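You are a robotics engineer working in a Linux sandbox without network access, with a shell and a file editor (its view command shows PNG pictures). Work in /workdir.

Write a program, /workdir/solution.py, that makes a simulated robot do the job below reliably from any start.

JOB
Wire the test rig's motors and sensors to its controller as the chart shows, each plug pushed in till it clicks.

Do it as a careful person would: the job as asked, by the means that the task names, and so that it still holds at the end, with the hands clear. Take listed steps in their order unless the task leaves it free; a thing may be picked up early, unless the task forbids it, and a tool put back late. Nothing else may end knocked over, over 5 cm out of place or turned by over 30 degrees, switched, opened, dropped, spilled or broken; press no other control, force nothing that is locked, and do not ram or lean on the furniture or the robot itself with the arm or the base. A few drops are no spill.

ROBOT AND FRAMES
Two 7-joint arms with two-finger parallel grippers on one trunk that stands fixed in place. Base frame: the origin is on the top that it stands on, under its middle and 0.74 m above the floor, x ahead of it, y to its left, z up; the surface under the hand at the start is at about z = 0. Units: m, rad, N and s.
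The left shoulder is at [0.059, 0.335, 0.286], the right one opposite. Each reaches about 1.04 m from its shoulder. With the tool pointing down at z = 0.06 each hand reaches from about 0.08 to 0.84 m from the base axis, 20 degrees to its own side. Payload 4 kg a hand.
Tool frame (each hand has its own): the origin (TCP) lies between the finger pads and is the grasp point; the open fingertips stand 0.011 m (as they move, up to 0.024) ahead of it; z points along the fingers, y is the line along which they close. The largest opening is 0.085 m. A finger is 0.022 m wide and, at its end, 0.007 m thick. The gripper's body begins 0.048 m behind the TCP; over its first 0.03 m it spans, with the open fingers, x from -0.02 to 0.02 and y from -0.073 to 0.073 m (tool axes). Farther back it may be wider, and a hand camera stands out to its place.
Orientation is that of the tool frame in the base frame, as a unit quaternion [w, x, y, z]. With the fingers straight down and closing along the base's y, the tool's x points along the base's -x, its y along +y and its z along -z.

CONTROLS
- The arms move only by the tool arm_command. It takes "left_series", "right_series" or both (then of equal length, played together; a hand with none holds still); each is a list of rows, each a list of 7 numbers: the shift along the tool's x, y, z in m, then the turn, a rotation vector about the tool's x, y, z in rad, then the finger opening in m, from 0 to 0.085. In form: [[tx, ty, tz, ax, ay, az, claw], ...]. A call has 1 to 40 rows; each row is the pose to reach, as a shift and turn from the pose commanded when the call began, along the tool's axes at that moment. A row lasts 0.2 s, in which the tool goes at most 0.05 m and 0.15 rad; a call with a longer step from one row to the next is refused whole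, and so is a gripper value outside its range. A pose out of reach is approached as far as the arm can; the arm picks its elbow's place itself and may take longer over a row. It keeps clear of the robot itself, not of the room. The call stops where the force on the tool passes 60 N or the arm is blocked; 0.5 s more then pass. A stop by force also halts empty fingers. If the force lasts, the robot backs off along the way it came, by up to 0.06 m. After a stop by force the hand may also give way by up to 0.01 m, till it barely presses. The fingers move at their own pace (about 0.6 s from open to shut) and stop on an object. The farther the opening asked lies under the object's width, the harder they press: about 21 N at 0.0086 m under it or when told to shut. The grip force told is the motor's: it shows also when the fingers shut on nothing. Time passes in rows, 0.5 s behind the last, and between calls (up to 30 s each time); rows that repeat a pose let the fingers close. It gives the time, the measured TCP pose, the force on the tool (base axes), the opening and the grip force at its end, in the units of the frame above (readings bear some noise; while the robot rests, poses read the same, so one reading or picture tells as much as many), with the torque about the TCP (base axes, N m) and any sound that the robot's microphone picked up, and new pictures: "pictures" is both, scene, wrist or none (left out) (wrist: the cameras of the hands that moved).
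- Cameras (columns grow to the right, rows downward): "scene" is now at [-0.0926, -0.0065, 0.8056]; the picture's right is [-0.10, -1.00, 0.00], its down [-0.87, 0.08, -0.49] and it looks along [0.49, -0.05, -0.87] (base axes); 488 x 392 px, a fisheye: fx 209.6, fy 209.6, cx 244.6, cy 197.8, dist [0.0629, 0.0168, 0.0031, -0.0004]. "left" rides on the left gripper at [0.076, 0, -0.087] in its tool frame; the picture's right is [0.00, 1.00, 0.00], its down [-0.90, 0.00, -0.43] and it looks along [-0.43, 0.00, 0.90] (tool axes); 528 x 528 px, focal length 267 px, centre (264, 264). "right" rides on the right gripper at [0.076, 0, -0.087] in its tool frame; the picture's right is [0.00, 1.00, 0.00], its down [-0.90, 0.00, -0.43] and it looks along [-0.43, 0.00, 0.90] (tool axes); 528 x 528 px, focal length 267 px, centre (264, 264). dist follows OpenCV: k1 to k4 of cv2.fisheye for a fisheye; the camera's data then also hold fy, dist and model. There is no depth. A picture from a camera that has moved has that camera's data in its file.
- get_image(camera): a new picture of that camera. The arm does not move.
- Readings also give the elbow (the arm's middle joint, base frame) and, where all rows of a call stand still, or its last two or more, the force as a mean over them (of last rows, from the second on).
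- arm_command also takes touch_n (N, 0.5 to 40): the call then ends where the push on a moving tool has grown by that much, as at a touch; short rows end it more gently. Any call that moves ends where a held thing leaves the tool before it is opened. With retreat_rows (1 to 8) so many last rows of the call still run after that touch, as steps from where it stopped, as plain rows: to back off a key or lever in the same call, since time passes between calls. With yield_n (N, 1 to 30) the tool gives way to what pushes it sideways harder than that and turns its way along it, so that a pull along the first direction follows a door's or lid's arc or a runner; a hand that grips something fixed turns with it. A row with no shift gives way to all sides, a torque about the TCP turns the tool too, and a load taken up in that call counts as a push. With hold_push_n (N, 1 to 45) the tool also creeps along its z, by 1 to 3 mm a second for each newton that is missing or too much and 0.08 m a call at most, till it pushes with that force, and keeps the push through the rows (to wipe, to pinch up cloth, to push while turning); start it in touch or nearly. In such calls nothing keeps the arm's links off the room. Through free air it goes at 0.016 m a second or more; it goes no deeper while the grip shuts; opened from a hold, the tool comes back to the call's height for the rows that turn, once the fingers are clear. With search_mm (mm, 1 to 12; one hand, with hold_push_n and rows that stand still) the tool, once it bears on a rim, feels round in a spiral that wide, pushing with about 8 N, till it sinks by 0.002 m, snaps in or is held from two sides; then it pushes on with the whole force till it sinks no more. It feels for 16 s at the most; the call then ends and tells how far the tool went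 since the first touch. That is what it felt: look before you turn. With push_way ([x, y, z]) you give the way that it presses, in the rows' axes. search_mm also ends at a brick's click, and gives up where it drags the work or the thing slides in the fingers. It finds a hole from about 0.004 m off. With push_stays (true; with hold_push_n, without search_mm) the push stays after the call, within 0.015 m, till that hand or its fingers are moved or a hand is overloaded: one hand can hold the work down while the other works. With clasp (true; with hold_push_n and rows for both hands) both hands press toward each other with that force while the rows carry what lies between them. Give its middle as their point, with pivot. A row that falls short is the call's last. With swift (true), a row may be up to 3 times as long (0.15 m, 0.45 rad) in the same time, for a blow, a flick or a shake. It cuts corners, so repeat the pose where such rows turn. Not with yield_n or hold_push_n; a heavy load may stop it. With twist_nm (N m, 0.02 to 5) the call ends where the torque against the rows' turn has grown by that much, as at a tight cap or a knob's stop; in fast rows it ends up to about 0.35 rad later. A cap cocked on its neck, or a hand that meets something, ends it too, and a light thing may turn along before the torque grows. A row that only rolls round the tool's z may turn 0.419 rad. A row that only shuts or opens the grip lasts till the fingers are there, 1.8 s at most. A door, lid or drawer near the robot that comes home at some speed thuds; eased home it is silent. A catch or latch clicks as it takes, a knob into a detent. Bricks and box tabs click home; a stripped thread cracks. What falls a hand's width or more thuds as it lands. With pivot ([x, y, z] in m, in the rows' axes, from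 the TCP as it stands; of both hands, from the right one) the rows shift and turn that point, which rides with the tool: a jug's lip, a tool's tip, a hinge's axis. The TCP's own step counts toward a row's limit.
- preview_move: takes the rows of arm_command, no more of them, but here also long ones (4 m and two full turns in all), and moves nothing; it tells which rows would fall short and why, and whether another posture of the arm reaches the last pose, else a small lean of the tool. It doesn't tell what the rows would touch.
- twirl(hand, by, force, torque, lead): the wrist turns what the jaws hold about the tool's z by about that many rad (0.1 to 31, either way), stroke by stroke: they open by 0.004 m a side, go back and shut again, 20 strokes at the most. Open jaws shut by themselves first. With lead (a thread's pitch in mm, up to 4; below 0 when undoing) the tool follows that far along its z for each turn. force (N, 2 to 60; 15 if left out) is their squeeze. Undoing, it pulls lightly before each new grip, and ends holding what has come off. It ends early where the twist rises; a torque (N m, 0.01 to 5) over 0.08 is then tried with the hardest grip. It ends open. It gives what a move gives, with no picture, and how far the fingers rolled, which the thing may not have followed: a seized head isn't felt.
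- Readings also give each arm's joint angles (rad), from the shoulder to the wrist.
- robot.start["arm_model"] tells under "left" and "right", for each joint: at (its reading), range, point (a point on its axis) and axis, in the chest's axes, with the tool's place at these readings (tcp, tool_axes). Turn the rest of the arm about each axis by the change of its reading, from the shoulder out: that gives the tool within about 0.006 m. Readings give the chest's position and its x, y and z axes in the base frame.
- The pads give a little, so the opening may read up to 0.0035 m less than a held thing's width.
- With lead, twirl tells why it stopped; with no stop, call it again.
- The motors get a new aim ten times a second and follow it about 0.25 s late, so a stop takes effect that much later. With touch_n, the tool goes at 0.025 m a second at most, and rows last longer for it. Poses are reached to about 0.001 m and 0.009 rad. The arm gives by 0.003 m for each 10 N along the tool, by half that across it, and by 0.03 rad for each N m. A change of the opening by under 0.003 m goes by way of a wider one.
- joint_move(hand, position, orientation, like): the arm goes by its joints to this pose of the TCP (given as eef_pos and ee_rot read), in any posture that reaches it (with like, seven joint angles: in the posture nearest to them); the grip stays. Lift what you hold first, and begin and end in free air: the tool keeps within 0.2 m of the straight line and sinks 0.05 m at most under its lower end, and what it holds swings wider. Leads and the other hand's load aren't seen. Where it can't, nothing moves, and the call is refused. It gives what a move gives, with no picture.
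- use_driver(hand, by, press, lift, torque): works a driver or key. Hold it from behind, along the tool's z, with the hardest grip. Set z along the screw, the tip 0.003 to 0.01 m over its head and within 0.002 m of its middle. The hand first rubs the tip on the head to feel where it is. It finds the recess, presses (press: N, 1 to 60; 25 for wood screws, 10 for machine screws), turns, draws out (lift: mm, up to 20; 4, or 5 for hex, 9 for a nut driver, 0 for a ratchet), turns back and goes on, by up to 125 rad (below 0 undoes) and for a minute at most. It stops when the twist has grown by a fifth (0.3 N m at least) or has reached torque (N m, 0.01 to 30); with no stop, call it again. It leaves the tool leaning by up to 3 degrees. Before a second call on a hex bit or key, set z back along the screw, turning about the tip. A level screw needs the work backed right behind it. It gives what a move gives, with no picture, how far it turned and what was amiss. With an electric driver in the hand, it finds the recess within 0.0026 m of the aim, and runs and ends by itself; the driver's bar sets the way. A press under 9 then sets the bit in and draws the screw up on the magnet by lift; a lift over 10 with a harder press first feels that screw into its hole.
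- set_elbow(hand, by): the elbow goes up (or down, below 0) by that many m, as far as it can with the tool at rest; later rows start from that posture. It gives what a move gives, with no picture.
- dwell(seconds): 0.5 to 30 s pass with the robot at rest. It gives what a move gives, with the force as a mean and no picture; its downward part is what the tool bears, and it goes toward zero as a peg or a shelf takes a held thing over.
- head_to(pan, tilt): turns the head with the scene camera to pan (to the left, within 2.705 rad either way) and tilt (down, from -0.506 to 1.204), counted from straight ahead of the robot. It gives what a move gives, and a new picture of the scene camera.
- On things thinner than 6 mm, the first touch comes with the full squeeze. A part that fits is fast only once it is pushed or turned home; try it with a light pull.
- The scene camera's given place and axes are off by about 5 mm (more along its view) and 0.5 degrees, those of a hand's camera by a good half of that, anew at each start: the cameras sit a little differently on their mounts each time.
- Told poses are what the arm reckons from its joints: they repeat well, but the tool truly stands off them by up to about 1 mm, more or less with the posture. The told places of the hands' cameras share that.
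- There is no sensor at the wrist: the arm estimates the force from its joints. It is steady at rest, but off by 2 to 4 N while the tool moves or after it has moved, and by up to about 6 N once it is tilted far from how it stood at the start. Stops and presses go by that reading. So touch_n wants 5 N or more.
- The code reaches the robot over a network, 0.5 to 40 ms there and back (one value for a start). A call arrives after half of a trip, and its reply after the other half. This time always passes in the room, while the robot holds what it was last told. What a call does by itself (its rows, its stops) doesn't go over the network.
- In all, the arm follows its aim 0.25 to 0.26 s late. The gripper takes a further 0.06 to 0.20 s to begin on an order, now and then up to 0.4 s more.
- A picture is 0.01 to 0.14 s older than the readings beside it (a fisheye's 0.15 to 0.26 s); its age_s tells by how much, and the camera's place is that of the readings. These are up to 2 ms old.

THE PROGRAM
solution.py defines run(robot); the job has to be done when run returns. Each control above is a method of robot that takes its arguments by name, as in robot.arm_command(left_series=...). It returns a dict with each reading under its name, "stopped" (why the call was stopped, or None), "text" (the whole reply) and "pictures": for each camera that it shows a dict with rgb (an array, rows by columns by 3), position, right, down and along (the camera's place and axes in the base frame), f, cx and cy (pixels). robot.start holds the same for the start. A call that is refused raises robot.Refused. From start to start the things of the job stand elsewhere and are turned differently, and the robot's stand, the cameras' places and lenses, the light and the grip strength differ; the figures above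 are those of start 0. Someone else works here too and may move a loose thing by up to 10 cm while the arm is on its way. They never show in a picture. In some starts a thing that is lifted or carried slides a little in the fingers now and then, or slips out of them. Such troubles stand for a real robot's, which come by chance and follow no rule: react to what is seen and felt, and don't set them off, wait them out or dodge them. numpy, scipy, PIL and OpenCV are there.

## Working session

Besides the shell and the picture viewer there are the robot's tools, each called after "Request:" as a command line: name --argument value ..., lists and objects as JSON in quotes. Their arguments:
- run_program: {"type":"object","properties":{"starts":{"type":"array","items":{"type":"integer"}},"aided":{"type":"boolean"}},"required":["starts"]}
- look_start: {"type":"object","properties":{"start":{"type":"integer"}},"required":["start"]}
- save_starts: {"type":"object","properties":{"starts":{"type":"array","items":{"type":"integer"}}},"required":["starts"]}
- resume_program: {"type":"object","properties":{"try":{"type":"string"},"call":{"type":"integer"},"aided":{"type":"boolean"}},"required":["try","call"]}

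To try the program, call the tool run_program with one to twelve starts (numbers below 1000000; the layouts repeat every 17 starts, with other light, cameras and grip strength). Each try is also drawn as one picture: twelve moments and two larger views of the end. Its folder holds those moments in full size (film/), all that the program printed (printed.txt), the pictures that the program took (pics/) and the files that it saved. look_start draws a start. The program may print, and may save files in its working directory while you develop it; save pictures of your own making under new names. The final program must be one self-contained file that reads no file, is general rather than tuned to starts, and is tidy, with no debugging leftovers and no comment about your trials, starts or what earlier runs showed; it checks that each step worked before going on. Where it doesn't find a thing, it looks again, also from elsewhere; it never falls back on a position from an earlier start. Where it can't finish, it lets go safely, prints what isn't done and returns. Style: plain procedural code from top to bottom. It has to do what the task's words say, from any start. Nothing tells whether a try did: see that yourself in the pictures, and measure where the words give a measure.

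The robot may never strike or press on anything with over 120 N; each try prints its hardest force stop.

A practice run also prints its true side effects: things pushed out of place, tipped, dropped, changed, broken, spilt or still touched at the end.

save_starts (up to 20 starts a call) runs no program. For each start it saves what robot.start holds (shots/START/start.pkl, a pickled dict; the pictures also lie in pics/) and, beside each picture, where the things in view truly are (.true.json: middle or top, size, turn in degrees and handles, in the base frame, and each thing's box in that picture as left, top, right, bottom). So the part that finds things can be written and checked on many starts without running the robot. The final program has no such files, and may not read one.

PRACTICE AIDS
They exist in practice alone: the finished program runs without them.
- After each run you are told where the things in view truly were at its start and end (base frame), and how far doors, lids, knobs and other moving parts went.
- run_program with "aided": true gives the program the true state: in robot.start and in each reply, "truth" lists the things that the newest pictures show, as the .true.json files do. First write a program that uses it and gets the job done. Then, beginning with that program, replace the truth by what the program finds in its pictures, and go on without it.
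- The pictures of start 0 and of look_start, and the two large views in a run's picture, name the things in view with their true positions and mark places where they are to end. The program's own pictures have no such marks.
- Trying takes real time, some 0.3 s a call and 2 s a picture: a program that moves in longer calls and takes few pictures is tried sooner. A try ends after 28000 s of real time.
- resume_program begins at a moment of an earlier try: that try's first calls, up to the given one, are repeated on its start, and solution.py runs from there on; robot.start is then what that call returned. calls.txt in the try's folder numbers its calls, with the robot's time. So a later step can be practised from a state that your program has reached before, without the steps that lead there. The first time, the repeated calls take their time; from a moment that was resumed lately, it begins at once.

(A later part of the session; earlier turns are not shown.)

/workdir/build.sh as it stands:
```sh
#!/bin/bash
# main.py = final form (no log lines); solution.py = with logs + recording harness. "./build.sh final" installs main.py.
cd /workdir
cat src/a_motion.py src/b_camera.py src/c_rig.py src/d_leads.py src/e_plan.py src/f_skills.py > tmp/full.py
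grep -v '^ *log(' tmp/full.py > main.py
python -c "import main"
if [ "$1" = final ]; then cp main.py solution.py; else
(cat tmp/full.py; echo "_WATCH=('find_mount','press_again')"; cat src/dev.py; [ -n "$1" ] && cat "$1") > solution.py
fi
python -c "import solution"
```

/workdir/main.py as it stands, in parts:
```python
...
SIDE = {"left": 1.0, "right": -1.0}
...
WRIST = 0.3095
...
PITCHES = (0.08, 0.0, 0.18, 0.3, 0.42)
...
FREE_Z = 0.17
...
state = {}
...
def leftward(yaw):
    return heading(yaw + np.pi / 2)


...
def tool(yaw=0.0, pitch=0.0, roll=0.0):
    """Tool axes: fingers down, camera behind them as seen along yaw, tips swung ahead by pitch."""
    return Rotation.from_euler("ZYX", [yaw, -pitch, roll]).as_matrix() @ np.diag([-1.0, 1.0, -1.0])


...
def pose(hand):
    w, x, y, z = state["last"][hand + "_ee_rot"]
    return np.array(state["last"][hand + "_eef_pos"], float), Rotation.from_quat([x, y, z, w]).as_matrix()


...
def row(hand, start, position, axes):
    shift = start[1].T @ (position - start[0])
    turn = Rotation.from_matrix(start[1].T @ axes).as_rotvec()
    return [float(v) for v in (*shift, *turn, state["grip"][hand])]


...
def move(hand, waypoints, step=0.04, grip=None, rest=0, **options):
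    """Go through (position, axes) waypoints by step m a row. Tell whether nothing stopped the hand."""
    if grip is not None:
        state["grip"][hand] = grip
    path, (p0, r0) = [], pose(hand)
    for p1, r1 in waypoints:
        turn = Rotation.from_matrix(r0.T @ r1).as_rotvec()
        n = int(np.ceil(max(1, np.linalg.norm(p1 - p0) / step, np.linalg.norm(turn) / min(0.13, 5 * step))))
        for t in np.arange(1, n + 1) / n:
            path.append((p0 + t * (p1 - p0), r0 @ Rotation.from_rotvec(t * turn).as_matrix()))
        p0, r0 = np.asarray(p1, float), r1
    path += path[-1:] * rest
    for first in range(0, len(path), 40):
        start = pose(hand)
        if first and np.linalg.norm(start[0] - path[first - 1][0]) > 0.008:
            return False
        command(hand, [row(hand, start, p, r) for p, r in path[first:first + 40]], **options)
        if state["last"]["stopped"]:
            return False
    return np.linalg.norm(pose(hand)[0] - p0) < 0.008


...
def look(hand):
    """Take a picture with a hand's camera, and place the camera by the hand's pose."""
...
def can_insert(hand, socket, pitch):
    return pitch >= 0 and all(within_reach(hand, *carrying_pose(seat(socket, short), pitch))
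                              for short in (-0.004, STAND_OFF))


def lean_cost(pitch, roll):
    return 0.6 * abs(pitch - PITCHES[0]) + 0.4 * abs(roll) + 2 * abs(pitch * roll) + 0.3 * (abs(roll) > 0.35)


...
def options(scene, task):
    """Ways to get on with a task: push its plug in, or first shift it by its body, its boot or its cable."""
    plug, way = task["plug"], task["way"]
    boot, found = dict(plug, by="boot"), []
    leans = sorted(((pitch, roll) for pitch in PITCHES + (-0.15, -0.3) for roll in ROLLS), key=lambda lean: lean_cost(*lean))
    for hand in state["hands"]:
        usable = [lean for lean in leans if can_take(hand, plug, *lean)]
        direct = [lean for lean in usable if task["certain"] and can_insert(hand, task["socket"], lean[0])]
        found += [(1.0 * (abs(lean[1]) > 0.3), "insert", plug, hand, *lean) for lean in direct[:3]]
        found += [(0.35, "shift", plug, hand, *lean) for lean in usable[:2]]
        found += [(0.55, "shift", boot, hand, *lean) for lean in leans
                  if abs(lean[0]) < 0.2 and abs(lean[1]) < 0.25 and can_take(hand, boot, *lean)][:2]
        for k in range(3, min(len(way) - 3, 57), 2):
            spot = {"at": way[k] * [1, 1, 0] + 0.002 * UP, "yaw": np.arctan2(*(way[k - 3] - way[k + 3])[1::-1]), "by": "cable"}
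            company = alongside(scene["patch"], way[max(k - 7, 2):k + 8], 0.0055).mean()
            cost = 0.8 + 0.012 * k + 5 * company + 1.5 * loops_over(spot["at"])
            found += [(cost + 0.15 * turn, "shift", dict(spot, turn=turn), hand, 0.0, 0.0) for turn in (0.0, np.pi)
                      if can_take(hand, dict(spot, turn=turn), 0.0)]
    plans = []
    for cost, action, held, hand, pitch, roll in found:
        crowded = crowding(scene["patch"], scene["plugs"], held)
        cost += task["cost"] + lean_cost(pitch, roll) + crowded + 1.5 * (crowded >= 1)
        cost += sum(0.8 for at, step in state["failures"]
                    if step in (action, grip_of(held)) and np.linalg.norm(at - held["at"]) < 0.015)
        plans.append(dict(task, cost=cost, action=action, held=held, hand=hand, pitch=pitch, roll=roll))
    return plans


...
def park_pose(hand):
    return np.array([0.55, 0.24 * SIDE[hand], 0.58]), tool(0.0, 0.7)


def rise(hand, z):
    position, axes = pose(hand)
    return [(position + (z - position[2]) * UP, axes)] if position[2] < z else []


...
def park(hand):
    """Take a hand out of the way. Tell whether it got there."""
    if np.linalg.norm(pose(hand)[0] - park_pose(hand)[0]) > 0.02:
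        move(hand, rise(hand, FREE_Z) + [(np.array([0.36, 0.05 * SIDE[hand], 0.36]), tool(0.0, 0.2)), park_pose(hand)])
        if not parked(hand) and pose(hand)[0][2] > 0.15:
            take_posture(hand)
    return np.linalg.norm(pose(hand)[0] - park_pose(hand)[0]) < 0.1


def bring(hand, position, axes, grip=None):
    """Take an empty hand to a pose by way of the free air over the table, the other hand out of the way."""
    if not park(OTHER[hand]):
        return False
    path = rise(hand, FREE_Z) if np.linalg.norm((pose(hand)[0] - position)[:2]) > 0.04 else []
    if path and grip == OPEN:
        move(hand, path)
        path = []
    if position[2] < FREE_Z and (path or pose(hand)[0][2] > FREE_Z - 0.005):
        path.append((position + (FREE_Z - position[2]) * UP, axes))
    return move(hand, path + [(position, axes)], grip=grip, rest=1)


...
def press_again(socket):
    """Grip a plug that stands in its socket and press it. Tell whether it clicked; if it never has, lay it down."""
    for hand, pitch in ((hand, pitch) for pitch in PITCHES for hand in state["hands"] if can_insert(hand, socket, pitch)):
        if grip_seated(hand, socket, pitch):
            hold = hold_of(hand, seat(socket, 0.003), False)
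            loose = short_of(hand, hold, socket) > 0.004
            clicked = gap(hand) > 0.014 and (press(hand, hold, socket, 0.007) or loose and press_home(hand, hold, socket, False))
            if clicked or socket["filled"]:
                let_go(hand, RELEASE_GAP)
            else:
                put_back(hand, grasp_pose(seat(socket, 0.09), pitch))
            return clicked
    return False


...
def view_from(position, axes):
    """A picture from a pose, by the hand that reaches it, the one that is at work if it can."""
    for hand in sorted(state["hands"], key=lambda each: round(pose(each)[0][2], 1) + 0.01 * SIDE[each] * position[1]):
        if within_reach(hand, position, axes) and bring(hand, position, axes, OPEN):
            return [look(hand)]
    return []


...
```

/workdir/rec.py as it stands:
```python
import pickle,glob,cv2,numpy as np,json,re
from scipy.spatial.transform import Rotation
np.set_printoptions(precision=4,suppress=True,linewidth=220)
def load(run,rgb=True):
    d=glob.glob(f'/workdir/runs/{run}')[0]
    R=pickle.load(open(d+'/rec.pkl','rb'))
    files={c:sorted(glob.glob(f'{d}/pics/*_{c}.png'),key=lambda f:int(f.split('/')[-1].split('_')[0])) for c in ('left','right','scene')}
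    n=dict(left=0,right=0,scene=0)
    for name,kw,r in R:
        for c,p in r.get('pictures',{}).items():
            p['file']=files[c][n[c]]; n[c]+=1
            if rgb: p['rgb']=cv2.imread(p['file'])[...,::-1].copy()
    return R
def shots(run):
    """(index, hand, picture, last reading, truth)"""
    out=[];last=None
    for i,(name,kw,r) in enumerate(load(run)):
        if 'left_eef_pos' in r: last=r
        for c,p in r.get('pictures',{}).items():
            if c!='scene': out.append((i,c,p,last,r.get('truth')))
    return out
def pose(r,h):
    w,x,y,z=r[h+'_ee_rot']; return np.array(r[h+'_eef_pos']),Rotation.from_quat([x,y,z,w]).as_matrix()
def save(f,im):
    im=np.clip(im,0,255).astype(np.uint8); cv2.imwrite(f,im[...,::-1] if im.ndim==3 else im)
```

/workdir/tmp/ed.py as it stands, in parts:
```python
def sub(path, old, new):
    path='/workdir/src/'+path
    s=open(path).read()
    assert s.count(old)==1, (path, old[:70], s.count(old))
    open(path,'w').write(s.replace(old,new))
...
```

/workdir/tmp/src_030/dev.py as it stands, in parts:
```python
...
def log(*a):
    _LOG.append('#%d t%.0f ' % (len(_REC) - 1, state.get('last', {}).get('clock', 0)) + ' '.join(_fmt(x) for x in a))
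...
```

```bash
cd /workdir && python3 - <<'E'
import re,glob
n=0
for f in sorted(glob.glob('runs/0[23]*/log.txt')):
    if f<'runs/023': continue
    for l in open(f):
        m=re.search(r'PLAN (\w+) (\w+) \{at:\[\s*(\S+)\s+(\S+)',l)
        if m:
            n+=1; y=float(m.group(4))*(1 if m.group(2)=='left' else -1)
            if y>0.2: print(f[5:-8],l[:170].strip())
print(n)
E
cd tmp && cp -r ../src src_031 && cat > e32.py <<'E'
from ed import *
sub('f_skills.py','''def rise(hand, z):''','''def gate_pose(hand):
    """A hand passes here unturned on its way to and from parking, so that its elbow doesn't swing outward."""
    return np.array([0.36, 0.05 * SIDE[hand], 0.36]), tool(0.0, 0.2)


def way_in(hand):
    return [gate_pose(hand)] if np.linalg.norm(pose(hand)[0] - park_pose(hand)[0]) < 0.1 else []


def raise_elbow(hand):
    """Raise an elbow that leans outward, where it could meet a wall."""
    position, axes = pose(hand)
    wrist = position - WRIST * axes[:, 2] - state["shoulder"][hand]
    elbow = state["last"][hand + "_elbow"] - state["shoulder"][hand]
    if SIDE[hand] * elbow @ leftward(np.arctan2(wrist[1], wrist[0])) > 0.09:
        state["last"] = state["robot"].set_elbow(hand=hand, by=0.15)


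def rise(hand, z):''')
sub('f_skills.py','''        move(hand, rise(hand, FREE_Z) + [(np.array([0.36, 0.05 * SIDE[hand], 0.36]), tool(0.0, 0.2)), park_pose(hand)])
''','''        if move(hand, rise(hand, FREE_Z) + [gate_pose(hand)]):
            raise_elbow(hand)
            move(hand, [park_pose(hand)])
''')
sub('f_skills.py','''    return move(hand, path + [(position, axes)], grip=grip, rest=1)''','''    return move(hand, way_in(hand) + path + [(position, axes)], grip=grip, rest=1)''')
sub('f_skills.py','''    start = pose(hand)
    try:
        reply = state["robot"].preview_move(**{hand + "_series": [row(hand, start, *each) for each in poses]})''','''    start = pose(hand)
    try:
        reply = state["robot"].preview_move(**{hand + "_series": [row(hand, start, *each) for each in way_in(hand) + poses]})''')
sub('f_skills.py','''            return [look(hand)]
''','''            raise_elbow(hand)
            return [look(hand)]
''')
sub('f_skills.py','''    for hand, pitch in ((hand, pitch) for pitch in PITCHES for hand in state["hands"] if can_insert(hand, socket, pitch)):''','''    hands = sorted(state["hands"], key=lambda each: SIDE[each] * socket["left"])
    for hand, pitch in ((hand, pitch) for hand in hands for pitch in PITCHES if can_insert(hand, socket, pitch)):''')
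sub('e_plan.py','''        cost += task["cost"] + lean_cost(pitch, roll) + crowded + 1.5 * (crowded >= 1)
''','''        cost += task["cost"] + lean_cost(pitch, roll) + crowded + 1.5 * (crowded >= 1) + 2 * (SIDE[hand] * held["at"][1] > 0.28)
''')
E
python3 e32.py; cd .. && ./build.sh; awk '{ if (length($0)>130) print FILENAME": "FNR": "length($0) }' main.py
```

```text
023_start97 #237 t425 PLAN insert left {at:[0.3026 0.2266 0.0065] yaw:0.4077 sure:0.8543} p 0.0000 r 0.0000 socket 0.2645 cost 4.9392 True None
024_start114 #231 t454 PLAN insert left {at:[0.301  0.2274 0.0065] yaw:0.4077 sure:0.8981} p 0.0000 r 0.0000 socket 0.2643 cost 4.8882 True None
025_start131 #260 t521 PLAN insert left {at:[0.3026 0.2262 0.0065] yaw:0.4077 sure:0.8640} p 0.0000 r 0.0000 socket 0.2662 cost 4.9488 True None
026_start139 #309 t609 PLAN insert right {at:[ 0.4067 -0.3708  0.0065] yaw:-0.6190 sure:0.9083} p 0.0800 r 0.0000 socket -0.1352 cost 2.4560 True None
028_start148 #258 t489 PLAN insert left {at:[0.3187 0.211  0.0065] yaw:0.3177 sure:0.9401} p 0.0800 r 0.0000 socket 0.2638 cost 4.8531 True None
028_start150 #134 t268 PLAN insert left {at:[0.4416 0.3339 0.0065] yaw:-2.0521 sure:0.5722} p 0.0800 r 0.1000 socket 0.0668 cost 0.4560 True None
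029_start165 #213 t423 PLAN insert left {at:[0.298  0.2257 0.0065] yaw:0.4377 sure:0.8918} p 0.0000 r 0.0000 socket 0.2648 cost 5.0165 True None
030_start233 #214 t434 PLAN insert left {at:[0.3196 0.256  0.0065] yaw:0.6040 sure:0.9635} p 0.0800 r 0.0000 socket 0.2658 cost 4.2933 True None
1470
```

Request:
run_program --starts '[259,276,250,248,262,285]' --aided true

```text
start 259: the program ran to its end; ended at 1069 s after 542 calls; force stops 0; side effects: none; picture: runs/033_start259/film.png
truly, at the start (base frame, m): black lead middle [0.136, 0.151, 0.003]; lead plug middle [0.145, -0.07, 0.007], turned -178.0 degrees; black lead middle [0.191, 0.169, 0.003]; lead plug middle [0.192, -0.052, 0.007], turned -180.0 degrees; black lead middle [0.231, 0.056, 0.003]; lead plug middle [0.21, 0.277, 0.007], turned 6.0 degrees; lead plug middle [0.256, -0.164, 0.007], turned -171.0 degrees; black lead middle [0.248, 0.147, 0.003]; lead plug middle [0.237, 0.369, 0.007], turned 2.0 degrees; lead plug middle [0.269, -0.073, 0.007], turned -170.0 degrees; black lead middle [0.303, 0.088, 0.003]; lead plug middle [0.304, 0.31, 0.007], turned 0.0 degrees; lead plug middle [0.303, -0.133, 0.007], turned 180.0 degrees; cleaning caddy middle [0.33, 0.585, 0.023], turned -90.0 degrees; test rig middle [0.393, 0.102, 0.043], turned -90.0 degrees; wiring chart middle [0.582, 0.056, 0.133], turned -92.0 degrees
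truly, at the end (base frame, m): black lead middle [0.21, -0.007, 0.018]; lead plug middle [0.321, 0.067, 0.036], turned -86.0 degrees; lead plug middle [0.322, -0.034, 0.036], turned -87.0 degrees; black lead middle [0.226, -0.033, 0.021]; lead plug middle [0.322, 0.101, 0.035], turned -89.0 degrees; lead plug middle [0.324, -0.164, 0.036], turned -90.0 degrees; black lead middle [0.227, 0.225, 0.016]; lead plug middle [0.32, 0.366, 0.036], turned -87.0 degrees; lead plug middle [0.322, 0.134, 0.036], turned -90.0 degrees; black lead middle [0.244, 0.022, 0.019]; lead plug middle [0.323, 0.036, 0.036], turned -91.0 degrees; lead plug middle [0.323, -0.098, 0.036], turned -92.0 degrees; black lead middle [0.229, 0.198, 0.015]; lead plug middle [0.322, 0.287, 0.036], turned -90.0 degrees; lead plug middle [0.322, 0.167, 0.036], turned -89.0 degrees

start 276: the program ran to its end; ended at 816 s after 412 calls; force stops 0; side effects: none; picture: runs/033_start276/film.png
truly, at the start (base frame, m): black lead middle [0.136, 0.151, 0.003]; lead plug middle [0.145, -0.07, 0.007], turned -178.0 degrees; black lead middle [0.191, 0.169, 0.003]; lead plug middle [0.189, 0.391, 0.007], turned 0.0 degrees; lead plug middle [0.192, -0.052, 0.007], turned -180.0 degrees; black lead middle [0.231, 0.056, 0.003]; lead plug middle [0.21, 0.277, 0.007], turned 6.0 degrees; lead plug middle [0.256, -0.164, 0.007], turned -171.0 degrees; black lead middle [0.248, 0.147, 0.003]; lead plug middle [0.237, 0.369, 0.007], turned 2.0 degrees; lead plug middle [0.269, -0.073, 0.007], turned -170.0 degrees; black lead middle [0.303, 0.088, 0.003]; lead plug middle [0.304, 0.31, 0.007], turned 0.0 degrees; lead plug middle [0.303, -0.133, 0.007], turned 180.0 degrees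; test rig middle [0.393, 0.102, 0.043], turned -90.0 degrees; wiring chart middle [0.582, 0.056, 0.133], turned -92.0 degrees
truly, at the end (base frame, m): black lead middle [0.226, -0.028, 0.02]; lead plug middle [0.324, 0.102, 0.036], turned -90.0 degrees; lead plug middle [0.324, -0.164, 0.036], turned -90.0 degrees; black lead middle [0.221, 0.247, 0.017]; lead plug middle [0.323, 0.367, 0.036], turned -89.0 degrees; lead plug middle [0.324, 0.135, 0.036], turned -90.0 degrees; black lead middle [0.23, 0.064, 0.022]; lead plug middle [0.324, 0.069, 0.036], turned -90.0 degrees; lead plug middle [0.324, -0.033, 0.036], turned -90.0 degrees; black lead middle [0.235, 0.018, 0.018]; lead plug middle [0.324, 0.036, 0.036], turned -91.0 degrees; lead plug middle [0.324, -0.098, 0.036], turned -91.0 degrees; black lead middle [0.226, 0.195, 0.014]; lead plug middle [0.323, 0.287, 0.036], turned -89.0 degrees; lead plug middle [0.324, 0.167, 0.036], turned -89.0 degrees

start 250: the program ran to its end; ended at 725 s after 371 calls; force stops 0; side effects: none; picture: runs/033_start250/film.png
truly, at the start (base frame, m): black lead middle [0.169, 0.128, 0.003]; lead plug middle [0.137, -0.092, 0.007], turned 172.0 degrees; black lead middle [0.236, 0.218, 0.003]; lead plug middle [0.227, 0.439, 0.007], turned 2.0 degrees; lead plug middle [0.246, -0.004, 0.007], turned -177.0 degrees; black lead middle [0.246, 0.033, 0.003]; lead plug middle [0.273, 0.253, 0.007], turned -7.0 degrees; lead plug middle [0.219, -0.187, 0.007], turned 173.0 degrees; black lead middle [0.284, 0.054, 0.003]; lead plug middle [0.312, 0.274, 0.007], turned -7.0 degrees; lead plug middle [0.256, -0.166, 0.007], turned 173.0 degrees; black lead middle [0.377, -0.02, 0.003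]; lead plug middle [0.34, 0.198, 0.007], turned 10.0 degrees; lead plug middle [0.414, -0.239, 0.007], turned -170.0 degrees; cleaning caddy middle [0.38, 0.585, 0.023], turned -90.0 degrees; test rig middle [0.448, 0.132, 0.043], turned -87.0 degrees
truly, at the end (base frame, m): black lead middle [0.268, 0.276, 0.017]; black lead middle [0.289, -0.008, 0.017]; lead plug middle [0.389, -0.136, 0.036], turned -88.0 degrees; black lead middle [0.271, 0.052, 0.015]; lead plug middle [0.384, -0.006, 0.036], turned -87.0 degrees; black lead middle [0.282, 0.204, 0.016]; black lead middle [0.307, 0.044, 0.016]; lead plug middle [0.386, -0.07, 0.036], turned -90.0 degrees

start 248: the program ran to its end; ended at 649 s after 329 calls; force stops 0; side effects: none; picture: runs/033_start248/film.png
truly, at the start (base frame, m): black lead middle [0.127, -0.02, 0.003]; lead plug middle [0.137, 0.201, 0.007], turned -3.0 degrees; lead plug middle [0.117, -0.242, 0.007], turned 177.0 degrees; black lead middle [0.231, 0.022, 0.003]; lead plug middle [0.267, 0.239, 0.007], turned -8.0 degrees; lead plug middle [0.194, -0.195, 0.007], turned 177.0 degrees; black lead middle [0.297, -0.183, 0.004]; lead plug middle [0.329, 0.035, 0.007], turned -7.0 degrees; lead plug middle [0.277, -0.402, 0.007], turned -178.0 degrees; black lead middle [0.229, -0.096, 0.003]; lead plug middle [0.268, 0.122, 0.007], turned -10.0 degrees; lead plug middle [0.186, -0.313, 0.007], turned 167.0 degrees; black lead middle [0.296, -0.077, 0.003]; lead plug middle [0.296, 0.142, 0.007], turned -8.0 degrees; lead plug middle [0.298, -0.298, 0.007], turned 173.0 degrees; wiring chart middle [0.59, -0.074, 0.133], turned -91.0 degrees
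truly, at the end (base frame, m): black lead middle [0.253, 0.016, 0.029]; lead plug middle [0.334, 0.169, 0.036], turned -87.0 degrees; lead plug middle [0.339, -0.063, 0.036], turned -90.0 degrees; black lead middle [0.248, -0.22, 0.022]; lead plug middle [0.34, -0.096, 0.036], turned -89.0 degrees; lead plug middle [0.344, -0.36, 0.036], turned -91.0 degrees; black lead middle [0.251, -0.184, 0.017]; lead plug middle [0.341, -0.162, 0.036], turned -89.0 degrees; lead plug middle [0.344, -0.296, 0.036], turned -89.0 degrees; black lead middle [0.229, -0.17, 0.017]; lead plug middle [0.34, -0.129, 0.036], turned -88.0 degrees; lead plug middle [0.343, -0.231, 0.036], turned -89.0 degrees; black lead middle [0.241, -0.012, 0.018]; lead plug middle [0.336, 0.089, 0.036], turned -88.0 degrees; lead plug middle [0.338, -0.03, 0.036], turned -88.0 degrees

start 262: the program ran to its end; ended at 722 s after 379 calls; force stops 0; side effects: none; picture: runs/033_start262/film.png
truly, at the start (base frame, m): black lead middle [0.122, -0.147, 0.003]; lead plug middle [0.079, 0.068, 0.007], turned 6.0 degrees; black lead middle [0.162, -0.004, 0.004]; lead plug middle [0.216, 0.21, 0.007], turned -14.0 degrees; black lead middle [0.219, -0.183, 0.004]; lead plug middle [0.235, 0.037, 0.007], turned -2.0 degrees; black lead middle [0.219, -0.097, 0.003]; lead plug middle [0.21, 0.123, 0.007], turned 2.0 degrees; lead plug middle [0.24, -0.316, 0.007], turned -177.0 degrees; black lead middle [0.292, -0.147, 0.003]; lead plug middle [0.294, 0.074, 0.007], turned -1.0 degrees; lead plug middle [0.289, -0.369, 0.007], turned 179.0 degrees; wiring chart middle [0.582, -0.175, 0.133], turned -90.0 degrees; test rig middle [0.391, -0.095, 0.043], turned -90.0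 degrees
truly, at the end (base frame, m): black lead middle [0.222, -0.225, 0.023]; lead plug middle [0.321, -0.095, 0.036], turned -90.0 degrees; lead plug middle [0.32, -0.36, 0.036], turned -90.0 degrees; black lead middle [0.218, 0.052, 0.019]; lead plug middle [0.32, 0.17, 0.036], turned -90.0 degrees; lead plug middle [0.321, -0.062, 0.036], turned -90.0 degrees; black lead middle [0.206, -0.178, 0.017]; lead plug middle [0.321, -0.128, 0.036], turned -89.0 degrees; lead plug middle [0.321, -0.23, 0.036], turned -89.0 degrees; black lead middle [0.219, 0.001, 0.014]; lead plug middle [0.32, 0.09, 0.036], turned -90.0 degrees; lead plug middle [0.32, -0.029, 0.036], turned -89.0 degrees; black lead middle [0.242, -0.172, 0.019]; lead plug middle [0.321, -0.161, 0.036], turned -91.0 degrees; lead plug middle [0.319, -0.294, 0.036], turned -93.0 degrees

start 285: the program ran to its end; ended at 835 s after 442 calls; force stops 0; side effects: none; picture: runs/033_start285/film.png
truly, at the start (base frame, m): black lead middle [0.208, -0.038, 0.003]; lead plug middle [0.215, 0.181, 0.007], turned -4.0 degrees; lead plug middle [0.216, -0.258, 0.007], turned -176.0 degrees; black lead middle [0.191, 0.065, 0.005]; lead plug middle [0.156, 0.283, 0.007], turned 9.0 degrees; lead plug middle [0.238, -0.149, 0.007], turned -157.0 degrees; black lead middle [0.285, 0.091, 0.003]; lead plug middle [0.271, 0.311, 0.007], turned 9.0 degrees; lead plug middle [0.291, -0.13, 0.007], turned -177.0 degrees; black lead middle [0.259, 0.001, 0.003]; lead plug middle [0.245, 0.222, 0.007], turned 10.0 degrees; lead plug middle [0.252, -0.22, 0.007], turned 177.0 degrees; black lead middle [0.337, -0.008, 0.003]; lead plug middle [0.325, 0.213, 0.007], turned 3.0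 degrees; lead plug middle [0.35, -0.229, 0.007], turned -177.0 degrees; test rig middle [0.455, 0.023, 0.043], turned -89.0 degrees
truly, at the end (base frame, m): black lead middle [0.3, 0.13, 0.025]; lead plug middle [0.38, 0.286, 0.036], turned -85.0 degrees; lead plug middle [0.384, 0.055, 0.036], turned -88.0 degrees; black lead middle [0.294, -0.099, 0.023]; lead plug middle [0.385, 0.022, 0.036], turned -89.0 degrees; lead plug middle [0.387, -0.243, 0.035], turned -90.0 degrees; black lead middle [0.282, 0.113, 0.014]; lead plug middle [0.382, 0.207, 0.036], turned -89.0 degrees; lead plug middle [0.384, 0.088, 0.036], turned -88.0 degrees; black lead middle [0.273, -0.052, 0.015]; lead plug middle [0.385, -0.011, 0.036], turned -87.0 degrees; lead plug middle [0.387, -0.113, 0.036], turned -89.0 degrees; black lead middle [0.306, -0.056, 0.017]; lead plug middle [0.386, -0.043, 0.036], turned -91.0 degrees; lead plug middle [0.387, -0.177, 0.036], turned -92.0 degrees
```

```bash
cd /workdir; python3 tmp/verify.py 033; grep -c -E "leant|blocked" runs/033*/log.txt; ./build.sh final; wc solution.py; python3 -c "import ast;ast.parse(open('solution.py').read())"; grep -n -E "log\(|truth|open\(" solution.py | head
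```

```text
033_start248 OK  depth -70.4 res -0.9..0.7
033_start250 OK  depth -70.7 res -1.7..0.6
033_start259 OK  depth -70.9 res -1.2..1.0
033_start262 OK  depth -70.6 res -1.4..0.6
033_start276 OK  depth -70.2 res -0.4..0.4
033_start285 OK  depth -70.6 res -1.1..0.7
runs/033_start248/log.txt:0
runs/033_start250/log.txt:0
runs/033_start259/log.txt:0
runs/033_start262/log.txt:0
runs/033_start276/log.txt:0
runs/033_start285/log.txt:0
 1689 10736 84554 solution.py
283:    warmth = np.log((colours[..., 0] + 8) / (colours[..., 2] + 8))
319:    light = np.log(colours.mean(2) + 4)
1137:    image, score = np.log(view["rgb"] + 10), 0.0
```

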